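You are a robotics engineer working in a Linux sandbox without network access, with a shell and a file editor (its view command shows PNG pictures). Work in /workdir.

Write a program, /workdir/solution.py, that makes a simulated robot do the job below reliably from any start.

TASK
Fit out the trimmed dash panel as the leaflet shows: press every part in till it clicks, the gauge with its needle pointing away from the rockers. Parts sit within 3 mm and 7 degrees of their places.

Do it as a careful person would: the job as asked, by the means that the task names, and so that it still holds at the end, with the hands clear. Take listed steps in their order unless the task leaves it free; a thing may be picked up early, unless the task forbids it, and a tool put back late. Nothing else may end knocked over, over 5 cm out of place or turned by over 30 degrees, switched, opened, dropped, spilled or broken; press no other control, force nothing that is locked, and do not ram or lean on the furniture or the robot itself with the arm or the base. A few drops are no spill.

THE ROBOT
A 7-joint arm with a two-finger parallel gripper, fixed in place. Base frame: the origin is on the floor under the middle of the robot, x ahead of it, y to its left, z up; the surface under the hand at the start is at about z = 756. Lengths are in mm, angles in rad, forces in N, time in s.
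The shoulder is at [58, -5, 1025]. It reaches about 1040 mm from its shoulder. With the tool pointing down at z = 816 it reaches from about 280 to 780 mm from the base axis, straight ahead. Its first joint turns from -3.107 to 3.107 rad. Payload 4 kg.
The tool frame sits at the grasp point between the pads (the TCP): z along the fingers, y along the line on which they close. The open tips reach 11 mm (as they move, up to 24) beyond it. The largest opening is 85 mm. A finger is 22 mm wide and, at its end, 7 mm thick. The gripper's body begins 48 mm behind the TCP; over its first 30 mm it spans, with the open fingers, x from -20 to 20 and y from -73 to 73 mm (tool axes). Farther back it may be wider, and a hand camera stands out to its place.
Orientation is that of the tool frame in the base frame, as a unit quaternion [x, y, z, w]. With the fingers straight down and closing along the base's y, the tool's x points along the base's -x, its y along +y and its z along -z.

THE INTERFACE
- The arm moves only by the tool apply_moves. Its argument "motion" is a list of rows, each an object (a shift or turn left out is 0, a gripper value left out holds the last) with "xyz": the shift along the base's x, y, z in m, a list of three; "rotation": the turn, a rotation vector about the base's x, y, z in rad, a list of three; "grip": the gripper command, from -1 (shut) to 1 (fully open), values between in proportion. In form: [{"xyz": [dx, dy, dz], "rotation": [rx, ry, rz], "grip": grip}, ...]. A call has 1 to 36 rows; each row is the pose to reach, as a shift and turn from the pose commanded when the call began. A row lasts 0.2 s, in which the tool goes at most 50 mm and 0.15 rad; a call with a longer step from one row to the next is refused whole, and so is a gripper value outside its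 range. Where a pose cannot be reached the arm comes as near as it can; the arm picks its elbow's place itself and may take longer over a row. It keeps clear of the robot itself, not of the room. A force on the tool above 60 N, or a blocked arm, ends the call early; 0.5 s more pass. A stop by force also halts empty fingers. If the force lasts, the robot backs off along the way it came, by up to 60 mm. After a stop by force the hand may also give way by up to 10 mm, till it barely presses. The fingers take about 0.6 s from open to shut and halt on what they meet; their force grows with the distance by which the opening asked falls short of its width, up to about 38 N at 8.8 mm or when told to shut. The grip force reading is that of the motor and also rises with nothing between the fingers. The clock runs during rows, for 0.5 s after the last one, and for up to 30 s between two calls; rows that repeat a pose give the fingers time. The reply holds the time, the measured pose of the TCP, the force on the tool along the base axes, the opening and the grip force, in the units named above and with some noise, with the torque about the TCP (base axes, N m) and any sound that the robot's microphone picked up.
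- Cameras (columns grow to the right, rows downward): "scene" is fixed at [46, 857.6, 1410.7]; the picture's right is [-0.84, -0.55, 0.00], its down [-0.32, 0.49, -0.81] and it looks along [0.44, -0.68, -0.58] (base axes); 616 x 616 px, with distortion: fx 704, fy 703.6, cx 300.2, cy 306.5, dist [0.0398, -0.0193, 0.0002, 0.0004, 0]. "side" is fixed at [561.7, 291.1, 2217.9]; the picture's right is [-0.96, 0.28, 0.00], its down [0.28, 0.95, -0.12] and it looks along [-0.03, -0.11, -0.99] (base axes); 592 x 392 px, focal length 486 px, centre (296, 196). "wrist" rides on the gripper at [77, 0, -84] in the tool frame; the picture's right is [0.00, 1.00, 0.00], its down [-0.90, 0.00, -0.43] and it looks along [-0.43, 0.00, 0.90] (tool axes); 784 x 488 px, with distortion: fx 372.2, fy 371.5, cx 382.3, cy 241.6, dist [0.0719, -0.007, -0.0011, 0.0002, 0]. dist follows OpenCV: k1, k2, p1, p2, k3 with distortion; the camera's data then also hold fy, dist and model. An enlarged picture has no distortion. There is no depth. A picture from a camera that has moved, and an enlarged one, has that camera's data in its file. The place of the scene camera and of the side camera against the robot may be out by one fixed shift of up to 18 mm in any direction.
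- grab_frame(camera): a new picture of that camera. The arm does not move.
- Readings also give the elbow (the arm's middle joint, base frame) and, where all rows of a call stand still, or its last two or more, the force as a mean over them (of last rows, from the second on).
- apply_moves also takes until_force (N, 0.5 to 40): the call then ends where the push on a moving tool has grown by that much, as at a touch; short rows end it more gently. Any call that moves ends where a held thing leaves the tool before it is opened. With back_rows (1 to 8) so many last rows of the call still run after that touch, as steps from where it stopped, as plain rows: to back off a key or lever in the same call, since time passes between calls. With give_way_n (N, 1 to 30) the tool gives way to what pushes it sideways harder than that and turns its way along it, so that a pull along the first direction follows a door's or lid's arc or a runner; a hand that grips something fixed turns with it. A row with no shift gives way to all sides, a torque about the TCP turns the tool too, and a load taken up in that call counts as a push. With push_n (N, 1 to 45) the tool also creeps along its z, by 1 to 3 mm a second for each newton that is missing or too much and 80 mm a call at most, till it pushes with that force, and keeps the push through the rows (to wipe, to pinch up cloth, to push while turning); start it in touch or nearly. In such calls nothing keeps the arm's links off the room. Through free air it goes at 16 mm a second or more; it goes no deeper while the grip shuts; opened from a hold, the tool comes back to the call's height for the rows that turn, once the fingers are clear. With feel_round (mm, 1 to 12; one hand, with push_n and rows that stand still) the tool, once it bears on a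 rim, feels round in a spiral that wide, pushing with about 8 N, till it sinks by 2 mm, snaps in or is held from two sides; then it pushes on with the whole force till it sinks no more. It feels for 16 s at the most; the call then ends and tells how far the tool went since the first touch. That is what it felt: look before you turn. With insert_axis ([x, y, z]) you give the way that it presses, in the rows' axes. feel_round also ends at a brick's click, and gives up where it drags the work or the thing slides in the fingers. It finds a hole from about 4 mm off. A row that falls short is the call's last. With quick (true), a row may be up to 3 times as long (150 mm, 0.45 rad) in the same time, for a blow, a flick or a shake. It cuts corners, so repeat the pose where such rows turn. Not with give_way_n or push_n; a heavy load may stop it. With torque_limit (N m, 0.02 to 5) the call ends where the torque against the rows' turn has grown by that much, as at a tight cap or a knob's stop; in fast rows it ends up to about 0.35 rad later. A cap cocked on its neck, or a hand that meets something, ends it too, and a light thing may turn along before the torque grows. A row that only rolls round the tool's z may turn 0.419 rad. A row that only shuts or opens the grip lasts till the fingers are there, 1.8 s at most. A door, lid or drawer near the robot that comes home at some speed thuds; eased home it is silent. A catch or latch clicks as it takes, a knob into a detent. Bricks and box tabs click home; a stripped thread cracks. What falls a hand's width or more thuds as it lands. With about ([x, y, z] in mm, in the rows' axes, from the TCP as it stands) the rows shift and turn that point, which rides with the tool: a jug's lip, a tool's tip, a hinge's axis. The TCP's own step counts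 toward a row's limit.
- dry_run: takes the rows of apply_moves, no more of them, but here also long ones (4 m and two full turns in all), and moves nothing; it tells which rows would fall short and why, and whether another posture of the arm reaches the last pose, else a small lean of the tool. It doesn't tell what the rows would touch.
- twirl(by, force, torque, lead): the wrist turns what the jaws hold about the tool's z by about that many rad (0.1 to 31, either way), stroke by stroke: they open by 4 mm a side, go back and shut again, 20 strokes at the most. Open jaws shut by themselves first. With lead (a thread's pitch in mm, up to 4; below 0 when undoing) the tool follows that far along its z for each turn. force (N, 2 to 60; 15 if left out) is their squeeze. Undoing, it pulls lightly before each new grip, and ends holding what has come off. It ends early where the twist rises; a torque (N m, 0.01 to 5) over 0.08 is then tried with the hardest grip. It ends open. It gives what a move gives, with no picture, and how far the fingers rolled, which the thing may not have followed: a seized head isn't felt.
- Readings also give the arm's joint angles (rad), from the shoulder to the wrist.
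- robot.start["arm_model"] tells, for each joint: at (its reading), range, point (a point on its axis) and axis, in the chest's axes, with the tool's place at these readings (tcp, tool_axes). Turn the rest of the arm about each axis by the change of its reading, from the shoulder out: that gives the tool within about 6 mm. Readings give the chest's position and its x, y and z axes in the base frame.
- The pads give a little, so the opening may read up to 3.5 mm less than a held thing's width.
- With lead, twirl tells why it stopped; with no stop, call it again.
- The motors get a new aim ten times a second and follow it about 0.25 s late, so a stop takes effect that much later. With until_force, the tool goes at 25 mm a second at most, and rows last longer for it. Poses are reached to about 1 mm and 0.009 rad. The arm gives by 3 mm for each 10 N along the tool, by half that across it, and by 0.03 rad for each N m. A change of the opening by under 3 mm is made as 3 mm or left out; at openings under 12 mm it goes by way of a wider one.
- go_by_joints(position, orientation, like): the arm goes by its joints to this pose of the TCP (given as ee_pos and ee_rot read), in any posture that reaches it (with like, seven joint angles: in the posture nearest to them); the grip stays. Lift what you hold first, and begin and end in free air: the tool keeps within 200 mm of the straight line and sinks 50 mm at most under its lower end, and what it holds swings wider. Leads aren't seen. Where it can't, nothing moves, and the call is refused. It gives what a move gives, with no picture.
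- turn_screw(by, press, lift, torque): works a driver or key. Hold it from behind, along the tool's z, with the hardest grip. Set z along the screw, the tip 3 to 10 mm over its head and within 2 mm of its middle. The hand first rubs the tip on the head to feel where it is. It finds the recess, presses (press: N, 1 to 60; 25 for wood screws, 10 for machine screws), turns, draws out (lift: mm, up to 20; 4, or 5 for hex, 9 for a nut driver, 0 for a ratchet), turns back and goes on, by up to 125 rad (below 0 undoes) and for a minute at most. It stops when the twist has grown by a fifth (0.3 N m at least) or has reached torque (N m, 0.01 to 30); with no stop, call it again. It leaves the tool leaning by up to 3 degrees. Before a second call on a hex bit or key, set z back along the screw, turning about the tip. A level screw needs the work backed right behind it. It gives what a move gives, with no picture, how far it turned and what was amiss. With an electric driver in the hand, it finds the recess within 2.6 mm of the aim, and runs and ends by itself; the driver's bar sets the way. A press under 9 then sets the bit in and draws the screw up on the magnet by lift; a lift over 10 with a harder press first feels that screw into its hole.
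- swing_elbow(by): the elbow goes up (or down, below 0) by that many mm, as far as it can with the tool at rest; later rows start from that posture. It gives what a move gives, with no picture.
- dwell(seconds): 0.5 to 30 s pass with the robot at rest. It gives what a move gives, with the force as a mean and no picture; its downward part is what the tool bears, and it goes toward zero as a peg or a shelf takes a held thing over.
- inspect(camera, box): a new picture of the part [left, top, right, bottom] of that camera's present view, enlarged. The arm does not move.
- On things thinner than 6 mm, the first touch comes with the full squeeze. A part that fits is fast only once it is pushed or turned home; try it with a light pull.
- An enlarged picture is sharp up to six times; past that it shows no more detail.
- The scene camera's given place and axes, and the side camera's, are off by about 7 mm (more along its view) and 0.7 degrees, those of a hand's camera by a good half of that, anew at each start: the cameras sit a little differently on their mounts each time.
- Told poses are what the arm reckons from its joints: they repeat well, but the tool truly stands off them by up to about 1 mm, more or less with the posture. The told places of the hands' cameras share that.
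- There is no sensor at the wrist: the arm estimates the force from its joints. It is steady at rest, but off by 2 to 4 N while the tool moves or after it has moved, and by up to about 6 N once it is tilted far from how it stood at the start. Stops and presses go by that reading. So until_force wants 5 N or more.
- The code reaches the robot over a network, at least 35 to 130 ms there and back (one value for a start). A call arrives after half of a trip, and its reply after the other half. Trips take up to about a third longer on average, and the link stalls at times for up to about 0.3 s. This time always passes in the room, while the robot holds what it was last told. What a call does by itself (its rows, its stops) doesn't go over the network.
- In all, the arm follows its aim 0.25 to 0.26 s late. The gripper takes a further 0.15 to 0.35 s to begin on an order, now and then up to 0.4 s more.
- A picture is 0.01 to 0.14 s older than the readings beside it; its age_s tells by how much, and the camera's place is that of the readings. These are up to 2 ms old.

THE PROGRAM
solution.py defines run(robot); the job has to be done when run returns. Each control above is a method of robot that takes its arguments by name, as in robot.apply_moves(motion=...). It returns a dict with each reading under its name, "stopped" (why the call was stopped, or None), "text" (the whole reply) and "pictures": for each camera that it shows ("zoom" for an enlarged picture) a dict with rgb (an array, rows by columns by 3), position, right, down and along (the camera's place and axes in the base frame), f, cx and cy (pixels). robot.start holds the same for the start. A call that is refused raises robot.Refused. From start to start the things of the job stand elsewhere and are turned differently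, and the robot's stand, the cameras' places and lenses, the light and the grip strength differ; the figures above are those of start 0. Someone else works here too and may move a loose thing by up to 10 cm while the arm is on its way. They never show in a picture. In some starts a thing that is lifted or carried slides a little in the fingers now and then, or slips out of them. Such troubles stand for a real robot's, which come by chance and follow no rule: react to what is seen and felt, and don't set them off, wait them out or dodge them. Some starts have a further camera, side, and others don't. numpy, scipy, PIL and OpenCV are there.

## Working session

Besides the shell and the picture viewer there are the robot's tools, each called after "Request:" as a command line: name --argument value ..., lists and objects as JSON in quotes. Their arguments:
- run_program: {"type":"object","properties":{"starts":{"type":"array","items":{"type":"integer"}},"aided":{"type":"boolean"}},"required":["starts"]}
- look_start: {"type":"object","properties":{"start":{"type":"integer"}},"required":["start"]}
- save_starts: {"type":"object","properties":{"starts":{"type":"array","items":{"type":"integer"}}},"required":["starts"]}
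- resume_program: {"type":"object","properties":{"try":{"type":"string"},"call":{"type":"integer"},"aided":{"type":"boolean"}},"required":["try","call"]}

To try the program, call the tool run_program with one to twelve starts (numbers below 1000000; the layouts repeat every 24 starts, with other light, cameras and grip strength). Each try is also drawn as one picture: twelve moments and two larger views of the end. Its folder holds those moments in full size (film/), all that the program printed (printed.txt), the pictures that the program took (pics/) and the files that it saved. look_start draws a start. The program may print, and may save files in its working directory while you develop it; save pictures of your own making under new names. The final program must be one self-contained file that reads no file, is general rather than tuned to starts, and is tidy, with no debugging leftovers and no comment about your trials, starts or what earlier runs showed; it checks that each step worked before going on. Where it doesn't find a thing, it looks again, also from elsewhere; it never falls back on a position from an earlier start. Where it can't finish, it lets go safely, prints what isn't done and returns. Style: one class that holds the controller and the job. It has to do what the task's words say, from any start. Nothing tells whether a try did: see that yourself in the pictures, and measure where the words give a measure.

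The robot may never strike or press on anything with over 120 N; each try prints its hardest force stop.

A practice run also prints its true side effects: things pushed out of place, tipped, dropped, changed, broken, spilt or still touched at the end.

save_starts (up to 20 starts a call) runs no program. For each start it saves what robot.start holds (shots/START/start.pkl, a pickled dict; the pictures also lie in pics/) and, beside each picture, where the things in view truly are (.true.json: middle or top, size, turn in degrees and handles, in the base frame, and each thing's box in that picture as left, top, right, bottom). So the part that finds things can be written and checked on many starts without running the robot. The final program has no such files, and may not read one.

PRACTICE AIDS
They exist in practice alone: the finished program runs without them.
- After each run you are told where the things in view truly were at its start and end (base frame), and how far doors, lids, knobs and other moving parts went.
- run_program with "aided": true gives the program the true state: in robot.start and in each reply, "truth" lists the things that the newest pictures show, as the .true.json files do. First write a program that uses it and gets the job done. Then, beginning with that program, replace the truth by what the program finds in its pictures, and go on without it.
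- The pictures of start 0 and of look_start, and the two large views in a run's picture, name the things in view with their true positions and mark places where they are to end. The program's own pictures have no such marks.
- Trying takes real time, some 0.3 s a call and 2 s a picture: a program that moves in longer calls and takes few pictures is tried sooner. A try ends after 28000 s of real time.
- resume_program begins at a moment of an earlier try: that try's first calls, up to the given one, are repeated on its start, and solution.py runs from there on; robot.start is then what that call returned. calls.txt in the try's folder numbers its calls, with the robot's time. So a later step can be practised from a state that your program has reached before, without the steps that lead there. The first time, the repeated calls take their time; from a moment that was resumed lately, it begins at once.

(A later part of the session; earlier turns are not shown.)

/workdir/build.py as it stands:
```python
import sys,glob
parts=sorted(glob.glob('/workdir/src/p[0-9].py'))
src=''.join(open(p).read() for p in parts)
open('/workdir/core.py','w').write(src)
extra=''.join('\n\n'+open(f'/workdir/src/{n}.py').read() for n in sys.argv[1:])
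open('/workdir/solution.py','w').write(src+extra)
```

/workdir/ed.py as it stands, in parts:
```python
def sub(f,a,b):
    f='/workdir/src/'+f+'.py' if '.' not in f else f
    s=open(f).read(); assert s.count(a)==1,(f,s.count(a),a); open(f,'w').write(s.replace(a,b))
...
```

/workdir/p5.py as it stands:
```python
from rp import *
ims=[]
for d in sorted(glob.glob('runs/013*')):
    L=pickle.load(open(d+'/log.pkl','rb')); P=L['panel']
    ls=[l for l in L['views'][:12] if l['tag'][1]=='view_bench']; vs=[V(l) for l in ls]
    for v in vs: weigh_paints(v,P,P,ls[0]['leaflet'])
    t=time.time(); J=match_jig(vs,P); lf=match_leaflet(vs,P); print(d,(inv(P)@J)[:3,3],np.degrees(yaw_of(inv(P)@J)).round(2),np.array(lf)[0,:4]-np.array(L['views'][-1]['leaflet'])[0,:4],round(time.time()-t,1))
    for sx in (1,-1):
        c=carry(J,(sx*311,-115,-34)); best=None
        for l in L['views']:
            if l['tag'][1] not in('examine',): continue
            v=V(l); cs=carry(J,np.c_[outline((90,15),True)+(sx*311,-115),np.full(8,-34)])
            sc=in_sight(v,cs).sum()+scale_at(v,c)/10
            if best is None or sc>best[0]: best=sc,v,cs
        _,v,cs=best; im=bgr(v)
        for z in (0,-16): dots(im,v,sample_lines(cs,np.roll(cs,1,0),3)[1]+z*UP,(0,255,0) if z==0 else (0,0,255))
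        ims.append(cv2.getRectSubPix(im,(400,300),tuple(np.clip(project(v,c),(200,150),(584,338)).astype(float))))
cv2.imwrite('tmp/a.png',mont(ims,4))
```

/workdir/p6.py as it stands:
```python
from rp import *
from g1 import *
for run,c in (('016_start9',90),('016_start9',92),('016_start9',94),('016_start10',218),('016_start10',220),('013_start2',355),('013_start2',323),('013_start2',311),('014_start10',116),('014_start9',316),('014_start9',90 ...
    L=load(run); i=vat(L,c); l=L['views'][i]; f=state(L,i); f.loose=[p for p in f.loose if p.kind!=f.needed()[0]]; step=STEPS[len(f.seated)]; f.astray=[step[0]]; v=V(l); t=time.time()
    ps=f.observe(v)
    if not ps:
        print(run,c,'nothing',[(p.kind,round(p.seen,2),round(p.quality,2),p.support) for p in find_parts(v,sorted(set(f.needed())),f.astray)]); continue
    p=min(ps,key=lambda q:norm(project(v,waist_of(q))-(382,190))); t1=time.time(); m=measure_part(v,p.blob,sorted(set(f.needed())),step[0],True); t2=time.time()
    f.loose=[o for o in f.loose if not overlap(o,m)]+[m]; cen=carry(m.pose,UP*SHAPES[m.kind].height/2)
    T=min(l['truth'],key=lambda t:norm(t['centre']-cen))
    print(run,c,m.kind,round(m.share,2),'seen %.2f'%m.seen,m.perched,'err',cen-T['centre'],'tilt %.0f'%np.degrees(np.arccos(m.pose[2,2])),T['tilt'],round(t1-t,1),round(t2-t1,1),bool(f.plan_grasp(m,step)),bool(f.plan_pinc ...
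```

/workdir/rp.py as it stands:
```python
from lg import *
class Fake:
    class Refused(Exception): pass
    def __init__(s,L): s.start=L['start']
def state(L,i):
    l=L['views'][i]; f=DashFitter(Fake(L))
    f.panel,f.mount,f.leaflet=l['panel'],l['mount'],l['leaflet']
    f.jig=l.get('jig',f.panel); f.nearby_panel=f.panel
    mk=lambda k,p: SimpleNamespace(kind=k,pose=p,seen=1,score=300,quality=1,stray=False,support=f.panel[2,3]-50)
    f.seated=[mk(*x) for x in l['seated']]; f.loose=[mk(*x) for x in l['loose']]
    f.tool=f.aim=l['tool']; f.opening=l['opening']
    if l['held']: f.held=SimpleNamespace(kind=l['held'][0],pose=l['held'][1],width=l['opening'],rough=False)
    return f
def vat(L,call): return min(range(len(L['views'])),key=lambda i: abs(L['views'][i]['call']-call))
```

```bash
cd /workdir && cat src/p5.py
```

```text
class DashFitter:
    """Holds the robot, what is known of the bench, and the job. A move that fails raises RuntimeError."""

    def __init__(self, robot):
        self.robot = robot
        self.clicked = False
        self.note(robot.start)
        self.aim = self.tool
        joints = np.array(robot.start['arm_model']['point'])
        self.shoulder = np.add(robot.start['chest position'], [*joints[0, :2], joints[1, 2]])
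        self.mount = pose(turn([0, -CAMERA_PITCH, 0]) @ turn(np.pi / 2 * UP), CAMERA_PLACE)
        self.told_mount = self.mount
        self.panel = None
        self.nearby_panel = None    # the panel as seen from just above the hole in hand
        self.jig = None
        self.leaflet = None
        self.loose = []
        self.seated = []
        self.held = None
        self.last_seen = None
        self.astray = []
        self.failed = []
        self.random = np.random.default_rng(0)

    # ------------------------------------------------------------ moving

    def note(self, reply):
        self.reply = reply
        self.tool = pose(Rotation.from_quat(reply['ee_rot']).as_matrix(), reply['ee_pos'])
        self.opening = reply['gripper_width']
        for sound in re.findall('snap|pop', reply.get('heard', '')):
            self.clicked = sound == 'snap'

    def follow(self, path, opening=None, **options):
        """Pass through these poses, one to a row; tells whether nothing stopped the tool."""
        grip = {} if opening is None else {'grip': float(np.clip(2 * opening / FULL_OPENING - 1, -1, 1))}
        for rows in np.array_split(path, -(-len(path) // 36)):
            shifts, turns = (rows[:, :3, 3] - self.aim[:3, 3]) / 1000, turn_between(self.aim, rows)
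            self.note(self.robot.apply_moves(
                motion=[{'xyz': shift.tolist(), 'rotation': rotation.tolist(), **grip}
                        for shift, rotation in zip(shifts, turns)], **options))
            self.aim = self.tool if self.reply['stopped'] else rows[-1]
            if self.reply['stopped']:
                return False
        return True

    def line(self, goal, step=30.0):
        """A straight path from the pose aimed at to a goal."""
        shift, rotation = goal[:3, 3] - self.aim[:3, 3], turn_between(self.aim, goal)
        count = int(max(norm(shift) / step, norm(rotation) / 0.12)) + 1
        shares = np.arange(1, count + 1)[:, None] / count
        return pose(turn(shares * rotation) @ self.aim[:3, :3], self.aim[:3, 3] + shares * shift)

    def set_opening(self, opening):
        self.follow(self.aim[None], opening)

    def obstacles(self, without=None):
        """Blocks for the bench, the leaflet and all the parts known, but for one."""
        parts = [part_block(part) for part in self.loose + self.seated if part is not without]
        return bench_blocks(self.jig) + self.leaflet + parts

    def body(self, opening=None):
        """Points on the hand and on what it holds, in the tool's frame."""
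        points = hand_points(self.opening if opening is None else opening)
        if self.held is None:
            return points
        return np.r_[points, carry(self.held.pose, SHAPES[self.held.kind].rings[1:HEAD + 1, ::4].reshape(-1, 3))]

    def bearing(self, positions):
        return np.arctan2(positions[..., 1] - self.shoulder[1], positions[..., 0] - self.shoulder[0])

    def bowed_path(self, goal, bow):
        """A path to a goal that bows aside; the wrist turns the way round that avoids its stop."""
        ends = np.array([self.aim, goal])
        headings, leans = tool_angles(ends)
        rolls = wrap(headings - self.bearing(ends[:, :3, 3]))
        shares = np.linspace(0, 1, 120)
        positions = (ends[0, :3, 3] + np.outer(shares, ends[1, :3, 3] - ends[0, :3, 3])
                     + np.outer(4 * shares * (1 - shares), bow))
        axes = tool_axes(self.bearing(positions) + np.interp(shares, (0, 1), rolls),
                         np.interp(shares, (0, 1), leans))
        cants = turn_between(np.eye(4), np.swapaxes(axes[[0, -1]], 1, 2) @ ends[:, :3, :3])
        axes = axes @ turn(np.linspace(*cants, len(shares)))
        turns = Rotation.from_matrix(axes[1:] @ np.swapaxes(axes[:-1], 1, 2)).magnitude()
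        rows = np.cumsum(np.maximum(norm(np.diff(positions, axis=0), axis=1) / 36, turns / 0.105))
        count = int(rows[-1]) + 1
        chosen = np.searchsorted(rows, np.arange(1, count) * rows[-1] / count) + 1
        return np.r_[pose(axes[chosen], positions[chosen]), goal[None]]

    def route(self, goal, opening):
        """The straightest path to a goal that stays in reach and clear of everything, or None."""
        blocks, body = self.obstacles(), self.body(max(self.opening, opening or 0))
        needed = min(14, clearance(np.array([self.aim, goal]), body, blocks).min() - 1.5)
        outward = unit((self.aim[:3, 3] + goal[:3, 3] - 2 * self.shoulder) * [1, 1, 0])
        bows = grid((0, -40, 40, -100, 100, -180, 180), (0, 25, 60, 130, 220))
        for out, rise in sorted(bows, key=norm):
            path = self.bowed_path(goal, out * outward + rise * UP)
            if (arm_joints(path, self.shoulder, slack=0.12)[1].all()
                    and clearance(path, body, blocks).min() >= needed):
                return path
        return None

    def travel(self, goal, opening=None):
        """Go to a goal through free air, if need be by way of the resting pose."""
        for _ in range(3):
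            if abs(self.reply['joint angles'][2]) > 0.9:
                self.note(self.robot.swing_elbow(by=300))
            path = self.route(goal, opening)
            if path is None:
                path = self.route(self.resting_pose(), opening)
            if path is None or not self.follow(np.r_[path, path[-1:]], opening):
                raise RuntimeError(self.reply['stopped'] or 'no clear way')
            if norm(self.tool[:3, 3] - self.aim[:3, 3]) > 4 or norm(turn_between(self.tool, self.aim)) > 0.04:
                self.aim = self.tool
            if np.allclose(self.aim, goal):
                return
        raise RuntimeError('the arm did not get there')

    def resting_pose(self):
        """High up between the robot and the panel."""
        heading = self.bearing(self.panel[:3, 3])
        position = self.shoulder + 450 * np.array([np.cos(heading), np.sin(heading), 0])
        return pose(tool_axes(heading, 0.1), [*position[:2], self.panel[2, 3] + 250])

    def unwind(self):
        """Bring the arm into its elbow-up posture at the resting pose."""
        goal = self.resting_pose()
        try:
            self.note(self.robot.go_by_joints(
                position=goal[:3, 3].tolist(),
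                orientation=Rotation.from_matrix(goal[:3, :3]).as_quat().tolist(),
                like=arm_joints(goal[None], self.shoulder)[0][0].tolist()))
            self.aim = self.tool if self.reply['stopped'] else goal
        except self.robot.Refused:
            roll = -self.reply['joint angles'][6]
            self.follow(self.line(pose(self.aim[:3, :3], goal[:3, 3])))
            for _ in range(2):
                self.follow(self.line(pose(turn(roll / 2 * UP) @ self.aim[:3, :3], goal[:3, 3])))
            self.follow(self.line(goal))

    def choose(self, tools, costs, body, blocks, least, wanted):
        """Index of the cheapest tool pose that is in reach and clear; a tight one costs more."""
        costs = np.where(arm_joints(tools, self.shoulder)[1], costs, np.inf)
        best, lowest = None, np.inf
        for batch in np.array_split(np.argsort(costs), len(costs) // 24 + 1):
            if costs[batch[0]] >= lowest:
                break
            gaps = clearance(tools[batch], body, blocks)
            totals = np.where(gaps < least, np.inf, costs[batch] + np.maximum(1 - gaps / wanted, 0))
            if totals.min() < lowest:
                best, lowest = batch[totals.argmin()], totals.min()
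        return best, lowest

    # ------------------------------------------------------------ looking

    def snapshot(self, box=None):
        """A view from the wrist camera, or of a box in it enlarged, with the fingers marked."""
        if box is None:
            picture = self.robot.grab_frame(camera='wrist')['pictures']['wrist']
        else:
            picture = self.robot.inspect(camera='wrist', box=box)['pictures']['zoom']
        view = make_view(picture)
        view.tool = pose(view.camera[:3, :3] @ self.told_mount[:3, :3].T, self.tool[:3, 3])
        view.camera, view.opening = view.tool @ self.mount, self.opening
        for piece in hand_pieces(self.opening):
            fill_solid(view.cover, view, carry(view.tool, piece), 255, 0.7)
        return view

    def zoom_on(self, points, margin):
        """An enlarged view of these points and a margin around them."""
        whole = make_view(self.robot.start['pictures']['wrist'], self.tool @ self.mount)
        pixels = project(whole, points)
        low, high = pixels.min(0), pixels.max(0)
        share = np.clip(max((high - low + 2 * margin * scale_at(whole, points[0])) / whole.size), 0.2, 1)
        corner = np.clip((low + high - share * whole.size) / 2, 0, (1 - share) * whole.size)
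        return self.snapshot(np.r_[corner, corner + share * whole.size].astype(int).tolist())

    def aim_camera(self, point, distance, heading, lean):
        """Turn the camera on a point from about this distance, heading and lean, as far as there is room."""
        sight = self.mount[:3, :3] @ unit(np.array([0, -0.14, 1]))
        turns, leans, scales = grid(np.radians(np.arange(-180, 180, 10)), np.arange(0, 0.95, 0.1),
                                    (1, 0.8, 1.2, 1.7)).T
        axes = tool_axes(heading + turns, leans)
        offsets = self.mount[:3, 3] + np.outer(scales * distance, sight)
        tools = pose(axes, point - np.einsum('nij,nj->ni', axes, offsets))
        costs = 0.5 * abs(turns) + abs(leans - lean) + 2 * abs(scales - 1)
        best, _ = self.choose(tools, costs, self.body(FULL_OPENING), self.obstacles(), 20, 30)
        self.travel(self.resting_pose() if best is None else tools[best], FULL_OPENING)

    def look_at(self, point, distance, heading, lean=0.3):
        self.aim_camera(point, distance, heading, lean)
        return self.snapshot()

    # ------------------------------------------------------------ the panel

    def sight_panel(self):
        """Find the panel roughly, in the pictures of all cameras."""
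        middle = [self.shoulder[0] + 340, self.shoulder[1], USUAL_PANEL_HEIGHT]
        for attempt in range(4):
            for camera in self.robot.start['pictures']:
                picture = (self.robot.grab_frame(camera=camera) if attempt else self.robot.start)['pictures'][camera]
                score, panel = match_panel(make_view(picture), middle, 500, np.radians(np.arange(0, 360, 4)), 5)
                if score > 0.7:
                    self.panel = self.jig = panel
                    self.leaflet = leaflet_blocks(panel @ level((0, 115, -TABLE_DEPTH)), 330)
                    return
            aside = level(self.shoulder, (0.5, -1.0, 0.5, 0)[attempt]) @ level(-self.shoulder)
            self.follow(self.line(aside @ shifted(self.aim, 20 * UP)))
        raise RuntimeError('the panel was not found')

    def circle_panel(self):
        """Close views of the panel from several sides, each with the pose that the panel has in it."""
        sightings, outward = [], self.bearing(self.panel[:3, 3])
        for side, lean in ((0, 0.45), (-1.7, 0.1), (0, 0), (1.7, 0.1), (0.9, 0.3), (-0.9, 0.3)):
            view = self.look_at(self.panel[:3, 3], 220, outward + side, lean)
            yaws = yaw_of(self.panel) + np.radians(np.arange(-6, 7, 1.5))
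            _, panel = match_panel(view, self.panel[:3, 3], 60, yaws, 2.5)
            panel, share = fit_holes(view, panel, STEPS, all_freedoms(3, 0.015))
            if share > 0.5:
                sightings.append((view, panel))
                self.panel = self.jig = level(panel[:3, 3], yaw_of(panel))
            if len(sightings) == 4:
                break
        if len(sightings) < 3:
            raise RuntimeError('the panel could not be measured')
        return sightings

    def view_bench(self, x, y, aside=0.0):
        """A view from high above a place given in the panel's frame."""
        return self.look_at(carry(self.panel, (x, y, -35)), 380, yaw_of(self.panel) + np.pi / 2 + aside)

    def calibrate(self):
        """Measure the panel's pose and how the camera sits on the hand; returns views of the whole bench.

        Only views from far apart tell a turn of the panel from a roll of the camera.
        """
        sightings = self.circle_panel()
        self.panel, self.mount = solve_mount(sightings, self.panel, self.mount)
        height = self.feel_panel()
        self.panel, self.mount = solve_mount(sightings, self.panel, self.mount, height)
        views = [self.view_bench(x, y) for x, y in SURVEY]
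        for view in views:
            panel, share = fit_holes(view, self.panel, STEPS, all_freedoms(4, 0.015))
            if share > 0.5:
                sightings.append((view, panel))
        self.panel, self.mount = solve_mount(sightings, self.panel, self.mount, height)
        self.jig = self.panel
        for view in views:
            view.camera = view.tool @ self.mount
        return views

    def feel_panel(self):
        """The height of the panel's face by a light touch between two holes, or None."""
        face = pose(tool_axes(self.bearing(self.panel[:3, 3]) + 0.5, 0),
                    carry(self.panel, (-48, 30, tip_depth(0))))
        self.travel(shifted(face, 35 * UP), 0)
        self.follow(self.line(shifted(face, 9 * UP)))
        touched = not self.follow(self.line(shifted(face, -9 * UP), 2), until_force=6)
        height = self.tool[2, 3] - tip_depth(0)
        self.follow(self.line(shifted(face, 35 * UP)))
        return height if touched else None
```

```bash
cd /workdir && cat src/p6.py
```

```text
    # ------------------------------------------------------------ the parts on the bench

    def needed(self):
        """The kinds of the parts still to be fitted, one for each."""
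        return [kind for kind, _, _ in STEPS[len(self.seated):]]

    def on_table(self, part):
        return part.support < self.panel[2, 3] - TABLE_DEPTH + 3

    def forget(self, *parts):
        self.loose = [other for other in self.loose if all(other is not part for part in parts)]

    def cover_fitted(self, view):
        for part in self.seated:
            cover_part(view, SHAPES[part.kind], part.pose)

    def remember(self, new):
        """List a part that was seen, unless a known part accounts better for what is in its place.

        A part of a kind that is astray is listed beside those of other kinds, till a close look decides.
        """
        rivals = [old for old in self.loose
                  if overlap(old, new) and (old.kind in self.astray) == (new.kind in self.astray)]
        if not any(new.seen <= min(old.seen, 0.9) if old.kind == new.kind else old.score > new.score
                   for old in rivals):
            self.forget(*rivals)
            self.loose.append(new)

    def observe(self, view):
        """Bring the list of loose parts up to date with a view; returns the parts found in it."""
        weigh_paints(view, self.panel, self.jig, self.leaflet, self.seated)
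        self.loose = [part for part in self.loose if not has_gone(view, part)]
        found = [part for part in find_parts(view, sorted(set(self.needed())), self.astray)
                 if part.seen > 0.4 and (self.on_table(part) or part.kind in self.astray)]
        for part in found:
            self.remember(part)
        return found

    def survey(self, views):
        """Find the leaflet, the jig and the parts in views of the whole bench."""
        for view in views:
            weigh_paints(view, self.panel, self.jig, self.leaflet)
        self.leaflet = match_leaflet(views, self.panel) or self.leaflet
        self.jig = match_jig(views, self.panel)
        for view in views:
            self.observe(view)

    def search(self):
        """Views in which to find a missing part: where it was last seen, then all over, from several sides."""
        place = self.last_seen
        for aside in (0, 1.6, -1.6):
            yield self.look_at(place, 300, self.bearing(place) + aside, 0.1)
        for aside in (0, 1.2, -1.2):
            for x, y in SURVEY + FAR_SURVEY:
                yield self.view_bench(x, y, aside)

    def examine(self, part, grasp):
        """Look at an upright part from the side of its grasp; returns what stands there, measured, or None."""
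        place = waist_of(part)
        view = self.look_at(place, 175, *(tool_angles(grasp.tool) if grasp else (self.bearing(place), 0)))
        self.forget(part)
        found = [new for new in self.observe(view) if norm(waist_of(new) - place) < 45 and new.blob.any()]
        if not found:
            return None
        nearest = min(found, key=lambda new: norm(waist_of(new) - place))
        close = self.zoom_on(waist_of(nearest)[None], 45)
        part = measure_upright(view, close, nearest.blob, sorted(set(self.needed())))
        return part if part and part.seen > 0.8 and self.on_table(part) else None

    def examine_stray(self, part, aside):
        """Look from three sides at a part that may rest anyhow; returns it, or what fits better there, measured."""
        place, views, closes = waist_of(part), [], []
        for side in (2.1, -2.1, 0):
            views.append(self.look_at(place, 195, self.bearing(place) + aside + side, 0))
            closes.append(self.zoom_on(place[None], 60))
            self.observe(views[-1])
        best = measure_stray(views, closes, part.kind, place, self.seated)
        for other in [other for other in self.loose if other.kind != part.kind and overlap(other, best)]:
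            shape = SHAPES[other.kind]
            frame, share = fit_part(closes, shape, other.pose, upright_freedoms(shape, 2, 0.12))
            if share > best.share:
                best, other.pose, other.share = other, frame, share
        return best

    def locate(self, step):
        """Find a loose part for a step and measure it, or return None.

        Places where a look has failed, or where another kind of part seems to be, wait for more of the search.
        """
        kind, search, searched, doubts = step[0], self.search(), 0, []

        def looks(part):
            return sum(norm(waist_of(part) - place) < 20 for place in doubts)

        def doubt(part):
            return looks(part) + any(other.kind != kind and overlap(other, part) for other in self.loose)

        while len(doubts) < 24:
            parts = [part for part in self.loose if part.kind == kind and doubt(part) <= min(searched // 3, 2)]
            parts.sort(key=lambda part: (doubt(part), -min(part.seen * part.quality, 0.45), self.on_table(part)))
            if not parts:
                view, searched, self.astray = next(search, None), searched + 1, [kind]
                if view is None:
                    break
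                self.observe(view)
                continue
            plans = ((part, self.plan_grasp(part, step)) for part in parts)
            part, grasp = next((plan for plan in plans if plan[1] or plan[0].stray), (parts[0], None))
            place, tried = waist_of(part), looks(part)
            if part.stray or self.astray:
                part = self.examine_stray(part, (0, 0.6, -0.6)[tried])
            else:
                part = self.examine(part, grasp)
            if part and part.share > 0.55 - 0.05 * tried:
                self.forget(*(other for other in self.loose if overlap(other, part)))
                self.loose.append(part)
                if part.kind == kind:
                    self.last_seen = waist_of(part)
                    return part
            doubts.append(place)
            self.last_seen = self.last_seen if searched else place
        return None

    def confirm(self, part):
        """Look at a measured part once more, from where the hand is now, and correct its pose."""
        shape = SHAPES[part.kind]
        view = self.zoom_on(carry(part.pose, shape.corners), 15)
        if part.stray:
            frame, share = fit_part([view], shape, part.pose, all_freedoms(0.7, 0.03))
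        else:
            freedoms = upright_freedoms(shape, 0.8, 0.03) + [shift_along(part.sight, 4)]
            frame, share = fit_part([view], shape, part.pose, freedoms)
            near_fixture = block_distances(waist_of(part), bench_blocks(self.jig)[1:])[0].min() < 20
            if not near_fixture or abs(frame[2, 3] - part.support) < 4:
                frame = settle(view, shape, frame, part.support)
        if share < min(0.42, 0.7 * part.share):
            self.forget(part)
            raise RuntimeError(f'the {part.kind} is no longer where it was')
        part.pose = frame

    # ------------------------------------------------------------ picking up

    def seat_of(self, step):
        """The pose of a step's part when it is home."""
        kind, x, y = step
        return self.nearby_panel @ level((x, y, -SHAPES[kind].stem_length))

    def plan_grasp(self, part, step):
        """A deep grasp with the hand as nearly along the part as reach and room allow, or None.

        It takes the head and leaves the stem's end free, or takes the stem of a part on its head.
        """
        shape, axis = SHAPES[part.kind], part.pose[:3, 2]
        ring, middle = (STEM, (shape.stem_length - 8.4) * UP) if axis[2] < -0.8 else (HEAD, shape.waist)
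        if abs(axis[2]) < 0.95:
            headings = np.arctan2(axis[1], axis[0]) + np.array([0, np.pi])
        elif shape.square:
            headings = yaw_of(part.pose) + np.arange(4) * np.pi / 2
        else:
            headings = tool_angles(self.aim)[0] + np.radians(np.arange(0, 360, 10))
        bites = (1.5, 4, 6, 8.5) if ring == HEAD else (1.5, 4)
        heading, lean, bite, aside = grid(headings, np.arange(-10, 11) * 0.1, bites, (-6, 0, 6)).T
        axes = tool_axes(heading, lean)
        lengthwise = shape.square & (abs(axes[:, :, 1] @ part.pose[:3, 1]) > 0.7)
        widths = 2 * shape.halves[ring, lengthwise.astype(int)]
        contact = np.c_[aside, 0 * aside, tip_depth(widths) - bite]
        tools = pose(axes, carry(part.pose, middle) - np.einsum('nij,nj->ni', axes, contact))

        # The part's axis in tool axes, and how far the fingertips reach past the contact either way along it.
        across, _, along = (axis @ axes).T
        slant = np.arccos(np.clip(-along, -1, 1))
        toward_foot, toward_top = (11 * abs(across) + side * (aside * across - bite * along) for side in (1, -1))
        costs = 1.5 * slant + 0.07 * (8.5 - bite) + 0.02 * abs(aside) + 0.15 * (shape.square & ~lengthwise)
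        if ring == HEAD:
            costs += 0.6 * (across < -0.55)     # the camera would come down on the panel
            costs += np.interp(middle[2] - toward_foot, (4.5, 5, 7), (0.8, 0.3, 0))
        else:
            costs[toward_top > 7.5] = np.inf
        if axis[2] > 0.95 and (shape.square or part.kind == 'gauge'):
            seats = self.seat_of(step) @ level((0, 0, 0), np.array([0, np.pi][:1 + shape.square]))
            costs += 0.5 * ~np.any([arm_joints(seat @ inv(part.pose) @ tools, self.shoulder)[1] for seat in seats], 0)
        return self.best_grasp(part, tools, widths, costs, rough=False)

    def plan_pinch(self, part):
        """Any hold by which a part can be lifted out of a tight place, or None."""
        heading, lean, cant = grid(np.radians(np.arange(0, 360, 15)), np.arange(-3, 4) * 0.25,
                                   (-0.5, -0.25, 0, 0.25, 0.5)).T
        axes = tool_axes(heading, lean) @ turn(np.outer(cant, (1, 0, 0)))
        corners = carry(part.pose, SHAPES[part.kind].corners)
        corners = corners[corners[:, 2] > corners[:, 2].min() + 0.3 * np.ptp(corners[:, 2])] @ axes
        contacts = []
        for reach in (corners[..., 1], -corners[..., 1]):
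            outermost = reach > reach.max(1, keepdims=True) - 0.3
            contacts.append(np.einsum('nc,nck->nk', outermost, corners) / outermost.sum(1, keepdims=True))
        middle, span = np.mean(contacts, 0), abs(contacts[0] - contacts[1])
        number, bite, aside = grid(range(len(axes)), (0, 2.5, 5), (-9, -5, 0, 5, 9)).T
        number = number.astype(int)
        axes, middle, span = axes[number], middle[number], span[number]
        widths = 2 * np.ceil(span[:, 1] / 2)
        offsets = np.c_[aside, 0 * aside, tip_depth(widths) - span[:, 2] / 2 - bite]
        tools = pose(axes, np.einsum('nij,nj->ni', axes, middle - offsets))
        skew = np.hypot(span[:, 0], span[:, 2]) / widths
        costs = 2 * skew + abs(lean[number]) + abs(cant[number]) - 0.12 * bite + 0.04 * abs(aside)
        return self.best_grasp(part, tools, widths, np.where(abs(aside) + span[:, 0] / 2 < 11, costs, np.inf), True)

    def best_grasp(self, part, tools, widths, costs, rough):
        """The cheapest of these grasps for which there is room, with the opening to go in by, or None."""
        headings = tool_angles(tools)[0]
        costs = (costs + 0.1 * abs(wrap(headings - self.bearing(tools[:, :3, 3])))
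                 + 0.05 * abs(wrap(headings - tool_angles(self.aim)[0])))
        costs[~arm_joints(shifted(tools, 85 * UP), self.shoulder, slack=0.05)[1]] = np.inf
        for tool in self.failed:
            alike = norm(turn_between(tool, tools), axis=1) < 0.35
            costs[alike & (norm(tools[:, :3, 3] - tool[:3, 3], axis=1) < 20)] += 3
        plans, blocks = [], self.obstacles(part)
        for width, gap in grid(np.unique(widths), (5, 2.5)):
            body = np.r_[hand_points(width + 2 * gap), pad_points(width)]
            best, cost = self.choose(tools, np.where(widths == width, costs, np.inf), body, blocks, 0.7, 5)
            plans.append((cost + 0.3 * (gap < 5), best, width + 2 * gap))
        _, best, opening = min(plans, key=lambda plan: plan[0])
        if best is None:
            return None
        return SimpleNamespace(tool=tools[best], width=widths[best], opening=opening, rough=rough)

    def grasp(self, part, step):
        """Close the fingers on a measured part, after a last look from just above it."""
        for _ in range(3):
            failures = sum(norm(tool[:3, 3] - waist_of(part)) < 45 for tool in self.failed)
            grasp = failures % 4 < 2 and self.plan_grasp(part, step) or self.plan_pinch(part)
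            planned = part.pose
            if grasp is None:
                raise RuntimeError(f'no room to grasp the {part.kind}')
            lowest = carry(grasp.tool, hand_points(grasp.opening))[:, 2].min()
            top = carry(part.pose, SHAPES[part.kind].corners)[:, 2].max()
            self.travel(shifted(grasp.tool, (top + 10 - lowest) * UP), grasp.opening)
            if abs(self.opening - grasp.opening) > 2:
                self.set_opening(grasp.opening)
            self.confirm(part)
            goal = part.pose @ inv(planned) @ grasp.tool
            if norm((goal - grasp.tool)[:3, 3]) < 2:
                break
        self.failed.append(goal)
        if not self.follow(self.line(goal, 4), until_force=7):
            raise RuntimeError(f'the fingers met something beside the {part.kind}')
        self.set_opening(0)
        self.forget(part)
        if not (6 if grasp.rough else grasp.width - 4) < self.opening < grasp.width + 2:
            self.set_opening(max(grasp.opening, self.opening + 6))
            raise RuntimeError(f'the fingers did not close on the {part.kind}')
        self.loose, self.failed = [other for other in self.loose if self.on_table(other)], []
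        self.held = SimpleNamespace(kind=part.kind, pose=inv(self.tool) @ part.pose, rough=grasp.rough,
                                    width=self.opening if grasp.rough else grasp.width)
        self.held.pose = squeezed(self.held)

    def check_hold(self):
        if not -4 < self.opening - self.held.width < 2:
            raise RuntimeError(f'the {self.held.kind} has slipped')

    def rise(self, height):
        self.follow(self.line(shifted(self.aim, height * UP), 15))

    def release(self):
        """Open the fingers a little and rise clear."""
        self.last_seen, self.held = carry(self.tool, waist_of(self.held)), None
        self.set_opening(max(self.opening + 6, 14))
        self.rise(40)

    def measure_hold(self, also=np.zeros((0, 3))):
        """See how the part lies in the fingers; returns the enlarged view, which also shows these points."""
        shape = SHAPES[self.held.kind]
        view = self.zoom_on(np.r_[carry(self.tool @ self.held.pose, shape.corners), also], 10)
        closing, frame, fits = view.tool[:3, 1], view.tool @ self.held.pose, []
        for slide, doubt in ((0, 1), (3, 3)):
            freedoms = [shift_along(np.cross(closing, UP), doubt), shift_along(closing, 0.5),
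                        shift_along(UP, 0.3 + slide), turn_about(closing, 0.04 * doubt)]
            freedoms += [turn_about(frame[:3, 2], 0.02)] * shape.square
            fitted, share = fit_part([view], shape, shifted(frame, -slide * UP), freedoms, between_pads)
            fits.append((share - 0.02 * slide, fitted))
        share, fitted = max(fits, key=lambda fit: fit[0])
        if share > 0.35:
            self.held.pose = inv(view.tool) @ with_needle(view, shape, fitted)
        cover_part(view, shape, view.tool @ self.held.pose)
        return view

    # ------------------------------------------------------------ putting in

    def plan_entry(self, step):
        """The tool's pose with the held part as deep in its hole as the hand can bring it, or None."""
        shape, seat = SHAPES[step[0]], self.seat_of(step)
        spins = np.radians(np.arange(0, 360, 180 if shape.square else 10))
        if shape.kind != 'gauge' and not shape.square:
            spins = spins + tool_angles(self.aim)[0] - tool_angles(seat @ inv(self.held.pose))[0]
        free = carry(inv(self.held.pose), pad_points(self.held.width))[:, 2].min()
        deepest = min(free - 0.5, shape.stem_length - 2)
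        if deepest < 2.6 or self.held.pose[2, 2] > -0.6 or self.held.rough:
            return None
        spin, depth = grid(spins, np.arange(deepest, 2.5, -1.5)).T
        tools = seat @ level(np.outer(shape.stem_length - depth, UP), spin) @ inv(self.held.pose)
        headings = tool_angles(tools)[0]
        costs = (0.1 * abs(wrap(headings - self.bearing(seat[:3, 3])))
                 + 0.12 * abs(wrap(headings - tool_angles(self.aim)[0]))
                 + np.interp(depth, (3.5, 7, 20), (1.2, 0.4, 0)) + 2 * (shape.kind == 'gauge') * (spin > 0))
        blocks = self.leaflet + [part_block(part) for part in self.loose + self.seated]
        blocks.append(block(self.panel, 0, 0, 160, 95, -4))
        best, _ = self.choose(tools, costs, hand_points(self.held.width + 6), blocks, -1, 4)
        return None if best is None else tools[best]

    def sight_hole(self, step):
        """Measure the held part and the open holes in one view."""
        view = self.measure_hold(carry(self.panel, hole_corners(step)))
        self.cover_fitted(view)
        self.nearby_panel = find_holes(view, self.panel, STEPS[len(self.seated):])

    def insert(self, step):
        """Bring the held part over its hole and lower it in; tells whether it is in."""
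        for attempt in range(3):
            goal = self.plan_entry(step)
            for _ in range(3):
                if goal is None:
                    return False
                hover = self.over_hole(goal, 30 + 0.4 * SHAPES[step[0]].halves[HEAD, 0])
                self.travel(hover)
                self.check_hold()
                self.sight_hole(step)
                goal = self.plan_entry(step)
                if goal is not None and norm(turn_between(hover, goal)) < 0.3:
                    if self.enter(goal, 3 + attempt):
                        return True
                    break
        return False

    def over_hole(self, goal, gap):
        """A tool pose moved up till the held part's foot is this far over the panel."""
        return shifted(goal, (self.nearby_panel[2, 3] + gap - (goal @ self.held.pose)[2, 3]) * UP)

    def enter(self, goal, spiral):
        """Lower the held part into its hole, feeling round if it meets the rim; tells whether it is in."""
        above, rim = self.over_hole(goal, 3.5), self.over_hole(goal, 0)[2, 3]
        self.follow(self.line(above, 12))
        for _ in range(2):
            error = above[:3, 3] - self.tool[:3, 3]
            if norm(error[:2]) > 0.45:
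                self.follow(self.line(shifted(self.aim, error)))
        self.check_hold()
        self.follow(self.line(shifted(self.aim, (goal[2, 3] - self.tool[2, 3]) * UP), 2.2), until_force=6)
        entered = rim - min(0.6 * (rim - goal[2, 3]), 5)
        if self.tool[2, 3] > entered:
            self.check_hold()
            self.follow(np.array([self.aim] * 2), push_n=9, feel_round=spiral, insert_axis=[0, 0, -1])
            self.aim = self.tool
        self.check_hold()
        if self.tool[2, 3] < entered:
            return True
        self.rise(25)
        return False

    def part_in_hole(self, step):
        """Look at a step's hole; returns the part if it stands in there."""
        shape, seat = SHAPES[step[0]], self.seat_of(step)
        self.aim_camera(carry(seat, shape.waist), 165, self.bearing(seat[:3, 3]), 0)
        view = self.zoom_on(carry(seat, shape.corners), 15)
        self.cover_fitted(view)
        freedoms = [shift_along(axis, 1.3) for axis in np.eye(3)] + [turn_about(UP, 0.02)] * shape.square
        frame, share = fit_part([view], shape, shifted(seat, UP), freedoms)
        if share < 0.42:
            return None
        return SimpleNamespace(kind=shape.kind, pose=with_needle(view, shape, frame), share=share,
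                               support=frame[2, 3], stray=False, sight=np.zeros(3))

    def align_needle(self, step):
        """Turn the gauge in its hole till its needle points away from the rockers."""
        for _ in range(5):
            gauge = self.part_in_hole(step)
            if gauge is None:
                raise RuntimeError('the gauge is not in its hole')
            middle, error = gauge.pose[:3, 3], wrap(yaw_of(self.panel) - yaw_of(gauge.pose))
            if abs(error) < 0.05:
                return
            self.grasp(gauge, step)
            goals = level(middle, error * np.linspace(1, 0, 13)) @ level(-middle) @ shifted(self.aim, 2 * UP)
            self.follow(self.line(goals[arm_joints(goals, self.shoulder, slack=0.12)[1].argmax()]))
            self.release()
        raise RuntimeError('the needle could not be turned right')

    def press(self, step, leeway):
        """Touch a part in its hole with the shut fingers; if it stands low enough, push till it clicks."""
        shape = SHAPES[step[0]]
        top = carry(self.seat_of(step), (0, 0, shape.height + tip_depth(0)))
        turns = np.radians(np.arange(-180, 180, 15))
        tools = pose(tool_axes(tool_angles(self.aim)[0] + turns, 0), top)
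        best, _ = self.choose(tools, 0.1 * abs(turns), hand_points(0), self.obstacles(), 0, 5)
        if best is None:
            raise RuntimeError(f'no room to press on the {shape.kind}')
        self.travel(shifted(tools[best], (shape.stem_length + 8) * UP), 0)
        if self.opening > 3:
            self.set_opening(0)
        self.follow(self.line(shifted(tools[best], -7 * UP), 3.5), until_force=6)
        touch = self.tool[2, 3]
        if not -3.5 < touch - top[2] < leeway:
            raise RuntimeError(f'the {shape.kind} does not stand in its hole')
        for force in (18, 25, 32, 39):
            if not self.clicked and self.reply['contact_force'][2] < 36:
                depth = self.aim[2, 3] - min(touch, self.tool[2, 3] + 1) + force / PUSH_STIFFNESS
                self.follow(self.line(shifted(self.aim, -depth * UP), 3.5))
        self.follow(self.line(shifted(tools[best], 35 * UP), 15))
        if not self.clicked:
            raise RuntimeError(f'the {shape.kind} did not click')

    def free_spots(self):
        """The best places on the table to put a part down: roomy, well in reach and near."""
        spots = carry(self.panel, grid(np.arange(-500, 501, 25), np.arange(-100, 251, 25), [-TABLE_DEPTH]))
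        room = block_distances(spots, self.obstacles()[1:])[0].min(1)
        merit = (np.minimum(room, 90) - 0.2 * abs(norm(spots[:, :2] - self.shoulder[:2], axis=1) - 520)
                 - 0.03 * norm(spots - self.tool[:3, 3], axis=1))
        return spots[np.argsort(-merit)[:16]]

    def set_down(self):
        """Put the held part down on a free spot: upright if the hand can lean so far, else on its side."""
        self.measure_hold()
        shape, axis, spots = SHAPES[self.held.kind], self.held.pose[:3, 2], self.free_spots()
        slant = np.arctan2(-axis[0], -axis[2])
        tilts = [abs(slant)] if self.held.rough else [0, 1.35, 1.55, 1.75]
        rank, heading, tilt = grid(range(len(spots)), np.radians(np.arange(0, 360, 15)), tilts).T
        spots, lean = spots[rank.astype(int)], np.sign(slant) * tilt - slant
        hands = pose(tool_axes(heading, lean))
        parts = hands @ self.held.pose
        lowest = np.minimum(carry(parts, shape.corners)[..., 2].min(1),
                            carry(hands, pad_points(self.held.width))[..., 2].min(1))
        tools = shifted(hands, spots - np.c_[carry(parts, shape.waist[None])[:, 0, :2], lowest])
        costs = (0.03 * rank + 2 * tilt + 0.5 * abs(lean) + self.random.uniform(0, 0.2, len(rank))
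                 + 0.1 * abs(wrap(heading - self.bearing(spots))))
        costs[(abs(lean) > 1.05) | ~arm_joints(shifted(tools, 60 * UP), self.shoulder)[1]] = np.inf

        # A part on its side should point so that the hand can lean along it for the next grasp.
        toward_foot = np.arctan2(-parts[:, 1, 2], -parts[:, 0, 2])
        for next_lean, height in grid((0.5, 0.7, 0.9), (20, 100)):
            regrasps = pose(tool_axes(toward_foot, next_lean), spots + height * UP)
            costs += 0.25 * (tilt > 0) * ~arm_joints(regrasps, self.shoulder)[1]
        best, _ = self.choose(shifted(tools, 4 * UP), costs, hand_points(self.held.width + 8), self.obstacles(), 2, 4)
        if best is None:
            raise RuntimeError(f'no place to put the {shape.kind} down')
        self.travel(shifted(tools[best], 45 * UP))
        self.check_hold()
        self.lower_and_release(50)

    def lower_and_release(self, most):
        """Go down till the held part touches, and let go of it there."""
        self.follow(self.line(shifted(self.aim, -most * UP), 3), until_force=5)
        self.release()

    # ------------------------------------------------------------ the job

    def recover(self):
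        """After trouble: rise, put down what is still held, and see what lies there now."""
        self.last_seen = np.r_[self.tool[:2, 3], self.panel[2, 3] - 30] if self.held else self.last_seen
        self.astray, self.aim = self.needed()[:1], self.tool
        self.rise(30)
        if self.held and self.opening > 5:
            self.held.width = self.opening
            try:
                self.set_down()
            except RuntimeError:
                if self.opening > 5:
                    self.lower_and_release(300)
        self.held = None

    def fetch(self, step):
        """Pick up a part for a step and leave it standing in its hole."""
        part = self.locate(step)
        if part is None:
            raise LookupError(f'no {step[0]} was found')
        self.grasp(part, step)
        self.rise(45)
        self.check_hold()
        if not self.insert(step):
            raise RuntimeError(f'the {part.kind} must be grasped anew')
        self.release()

    def fit(self, step):
        """Carry out one step of the leaflet."""
        kind, missed = step[0], 0
        self.clicked, self.astray, self.failed, self.nearby_panel = False, [], [], self.panel
        for attempt in range(20):
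            try:
                in_hole = attempt > 0 and missed < 2 and self.part_in_hole(step)
                if not in_hole:
                    if attempt:
                        self.observe(next(self.search()))
                    missed = 0
                    self.fetch(step)
                missed += 1
                if kind == 'gauge':
                    self.align_needle(step)
                self.press(step, SHAPES[kind].stem_length + 3 if in_hole else 4.5)
                self.seated.append(SimpleNamespace(kind=kind, pose=self.seat_of(step)))
                return
            except (RuntimeError, self.robot.Refused) as trouble:
                print(f'{kind}: {trouble}')
                self.recover()
        raise RuntimeError(f'the {kind} could not be fitted')

    def withdraw(self):
        """Take the empty hand well clear of the work."""
        try:
            self.travel(self.resting_pose(), FULL_OPENING)
        except RuntimeError:
            self.aim = self.tool
            self.rise(100)

    def run(self):
        try:
            self.sight_panel()
            self.unwind()
            self.survey(self.calibrate())
            self.last_seen = self.panel[:3, 3]
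            for step in STEPS:
                self.fit(step)
        except (RuntimeError, LookupError, self.robot.Refused) as trouble:
            print(f'Stopped, as {trouble}.')
        if self.panel is not None:
            self.withdraw()
        print(f'Not fitted: {", ".join(self.needed())}.' if self.needed() else 'All parts have clicked in.')


def run(robot):
    DashFitter(robot).run()
```

```bash
cd /workdir && cat s4.py s5.py s6.py endm.py ed.py
```

```text
import glob,cv2,json,sys
from core import *
R='runs/026_start72009/pics/'
def pic(f):
    d=json.load(open(f.replace('.png','.json'))); d['rgb']=np.ascontiguousarray(cv2.imread(f)[...,::-1]); return d
fs=sorted(glob.glob(R+'*.png')); i=fs.index(R+'307_zoom.png'); print(fs[i-1])
P=level((546,50,793.8),-np.pi/2)
v=make_view(pic(fs[i-1])); c=make_view(pic(fs[i]))
mount=pose(turn([0,-CAMERA_PITCH,0])@turn(np.pi/2*UP),CAMERA_PLACE); tool=v.camera@inv(mount)
for piece in hand_pieces(85): fill_solid(v.cover,v,carry(tool,piece),255,4)
weigh_paints(v,P,P,[],[])
kinds=['clip','grommet','horn','port']
found=find_parts(v,kinds,[]); print([(p.kind,round(float(p.score)),round(float(p.quality),2),round(float(p.seen),2),waist_of(p).round().tolist()) for p in found])
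p=min(found,key=lambda p:norm(waist_of(p)-(827,-253,760)))
for g in explain_blob(v,p.blob,kinds,()):
    print(g.kind,'score %.0f q %.2f'%(g.score,g.quality),'share %.2f'%fit_part([c],SHAPES[g.kind],g.pose,upright_freedoms(SHAPES[g.kind],2,.12))[1])
m=measure_upright(v,c,p.blob,kinds); print(m.kind,m.share)
px=project(v,np.array([827.9,-255.5,772.])); t=tones_of(v.rgb); t=t-np.median(t[(v.cover==0)],0); print(t[int(px[1]),int(px[0])],v.rgb[int(px[1]),int(px[0])])
# first looks at upright parts in logged runs: kind and share by the present code
from rp import *
import glob
from multiprocessing import Pool
def one(run):
    L=load(run); out=[]; W=L['views']
    for i,v in enumerate(W):
        if v['tag'][:2]==['zoom_on','examine'] and v['truth']:
            f=state(L,i-1); need=sorted(set(f.needed()))
            if f.needed()[0] not in ('horn','port','red lens','yellow lens','red rocker','yellow rocker','gauge'): continue
            w,c=V(W[i-1]),V(v); weigh_paints(w,f.panel,f.jig,f.leaflet,f.seated)
            mid=at_height(c,rays_of(c,c.size/2),f.panel[2,3]-32)
            ps=[p for p in find_parts(w,need,[]) if p.blob.any() and norm(waist_of(p)-mid)<30]
            T=min(v['truth']+(W[i-1]['truth'] or []),key=lambda t:norm(mid-t['centre']))
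            if not ps: out.append((run,v['call'],kind_of(T['name']),None,0,0)); continue
            p=min(ps,key=lambda p:norm(waist_of(p)-mid)); m=measure_upright(w,c,p.blob,need)
            out.append((run,v['call'],kind_of(T['name']),m.kind,round(float(m.share),2),round(float(m.quality),2)))
    return out
runs=[r.split('/')[1] for r in sorted(glob.glob('runs/02[0-5]*/log.pkl'))]
with Pool(2) as p: R=sum(p.map(one,runs),[])
print(len(R),[r for r in R if r[2]!=r[3] or r[4]<.6])
for k in sorted({r[2] for r in R}): print(k,np.percentile([r[5] for r in R if r[2]==k],[0,10,50]).round(2),end='; ')
from rp import *
L=load('027_start9608'); W=L['views']
H=np.array([692,304,754.])
prev=None
for i,v in enumerate(W):
    near=[k for k,p in v['loose'] if norm(p[:2,3]-H[:2])<30]
    gr=[np.round(p[:2,3]).tolist() for k,p in v['loose'] if k=='grommet']
    cur=(near,len(gr))
    if cur!=prev: print(i,v['call'],v['tag'][:3],near,gr)
    prev=cur
for v in W:
    if 'calibrate' in v['tag'] and 'view_bench' in v['tag']:
        f=state(L,12); w=V(v); w.camera=v['tool']@L['mount']; weigh_paints(w,f.panel,f.jig,f.leaflet)
        px=project(w,H+(0,0,14)); 
        if (px>0).all() and (px<w.size).all():
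            t=tones_of(w.rgb); t=t-np.median(t[w.cover==0],0); x,y=px.astype(int)
            print(v['call'],px.round(),w.rgb[y,x],t[y,x].round(2),'cover',w.cover[y,x],'ev',w.evidence['orange'][y,x].round(2),'bare',w.bare[y,x].round(2),[(p.kind,round(float(p.score)),round(float(p.seen),2)) for p in find_parts(w,sorted(set(f.needed())),[]) if norm(waist_of(p)-H)<40])
import glob,cv2,sys,numpy as np
ims=[]
for r in sorted(glob.glob(f'runs/{sys.argv[1]}_*')):
    im=cv2.imread(r+'/film.png')[600:900,700:1220].copy(); cv2.putText(im,r.split('start')[1],(4,290),0,0.7,(0,255,0),2); ims.append(im)
while len(ims)%3: ims.append(0*ims[0])
cv2.imwrite('tmp/a.png',np.vstack([np.hstack(ims[i:i+3]) for i in range(0,len(ims),3)]))
def sub(f,a,b):
    f='/workdir/src/'+f+'.py' if '.' not in f else f
    s=open(f).read(); assert s.count(a)==1,(f,s.count(a),a); open(f,'w').write(s.replace(a,b))
def between(f,a,b,new):
    f='/workdir/src/'+f+'.py' if '.' not in f else f
    s=open(f).read(); assert s.count(a)==1,(f,s.count(a),a); i=s.index(a); j=s.index(b,i+len(a)) if b else len(s); open(f,'w').write(s[:i]+new+s[j:])
```

```bash
cd /workdir && cp -r src bak/src_027 && python - <<'E'
from ed import sub
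sub('p1',"""          'orange': [(-4, 3, (0.27, -0.25), (0.52, -0.85), 0.1), (0.5, 3, (-0.03, 0.02), (0.2, -0.25), 0.05)],
""","""          'orange': [(-4, 3, (0.27, -0.25), (0.52, -0.85), 0.1), (0.5, 3, (-0.03, 0.02), (0.2, -0.25), 0.05),
                     (0.2, 3, (-0.03, -0.16), (0.22, -0.43), 0.05)],
""")
E
python build.py dev x2 && time python s6.py && time python s5.py && python s4.py
```

```text
0 3 ['look_at', 'circle_panel', 'calibrate'] [] []
9 25 ['look_at', 'examine', 'examine'] [] [[351.0, 636.0], [286.0, 470.0]]
107 339 ['look_at', 'examine_stray', 'examine_stray'] ['horn'] [[351.0, 636.0], [286.0, 470.0]]
124 370 ['zoom_on', 'measure_hold', 'measure_hold'] [] [[351.0, 636.0], [286.0, 470.0]]
139 424 ['zoom_on', 'measure_hold', 'measure_hold'] [] [[349.0, 624.0]]
150 458 ['zoom_on', 'measure_hold', 'measure_hold'] [] []
17 [217. 196.] [254. 229. 159.] [ 0.29 -0.03 -0.17] cover 0 ev 0.94 bare 0.01 [('horn', 145, 1.0)]
19 [585.   6.] [255. 203. 122.] [ 0.24  0.09 -0.3 ] cover 0 ev 0.99 bare 0.0 [('horn', 298, 0.72)]
116 []
gauge [0.67 0.71 0.76]; horn [0.49 0.66 0.83]; port [0.69 0.71 0.83]; red lens [0.82 0.83 0.88]; red rocker [0.58 0.61 0.65]; yellow lens [0.43 0.52 0.62]; yellow rocker [0.42 0.42 0.55]; runs/026_start72009/pics/306_wrist.png
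[('port', 678, 0.84, 0.99, [796.0, -92.0, 766.0]), ('port', 236, 0.47, 1.0, [828.0, -255.0, 766.0]), ('port', 380, 0.57, 0.91, [787.0, -106.0, 766.0]), ('port', 265, 0.61, 0.61, [778.0, -125.0, 766.0]), ('port', 432, 0.76, 0.63, [807.0, -78.0, 766.0]), ('port', 303, 0.49, 0.68, [790.0, -75.0, 766.0])]
port score 236 q 0.47 share 0.47
horn score 223 q 0.55 share 0.80
clip score 34 q 0.16 share 0.31
horn 0.7951612881331505
[ 0.43002415  0.28797674 -0.22073126] [183. 108.  71.]
real	0m3.937s
user	0m3.572s
sys	0m0.463s

real	0m51.532s
user	1m29.955s
sys	0m4.641s
```

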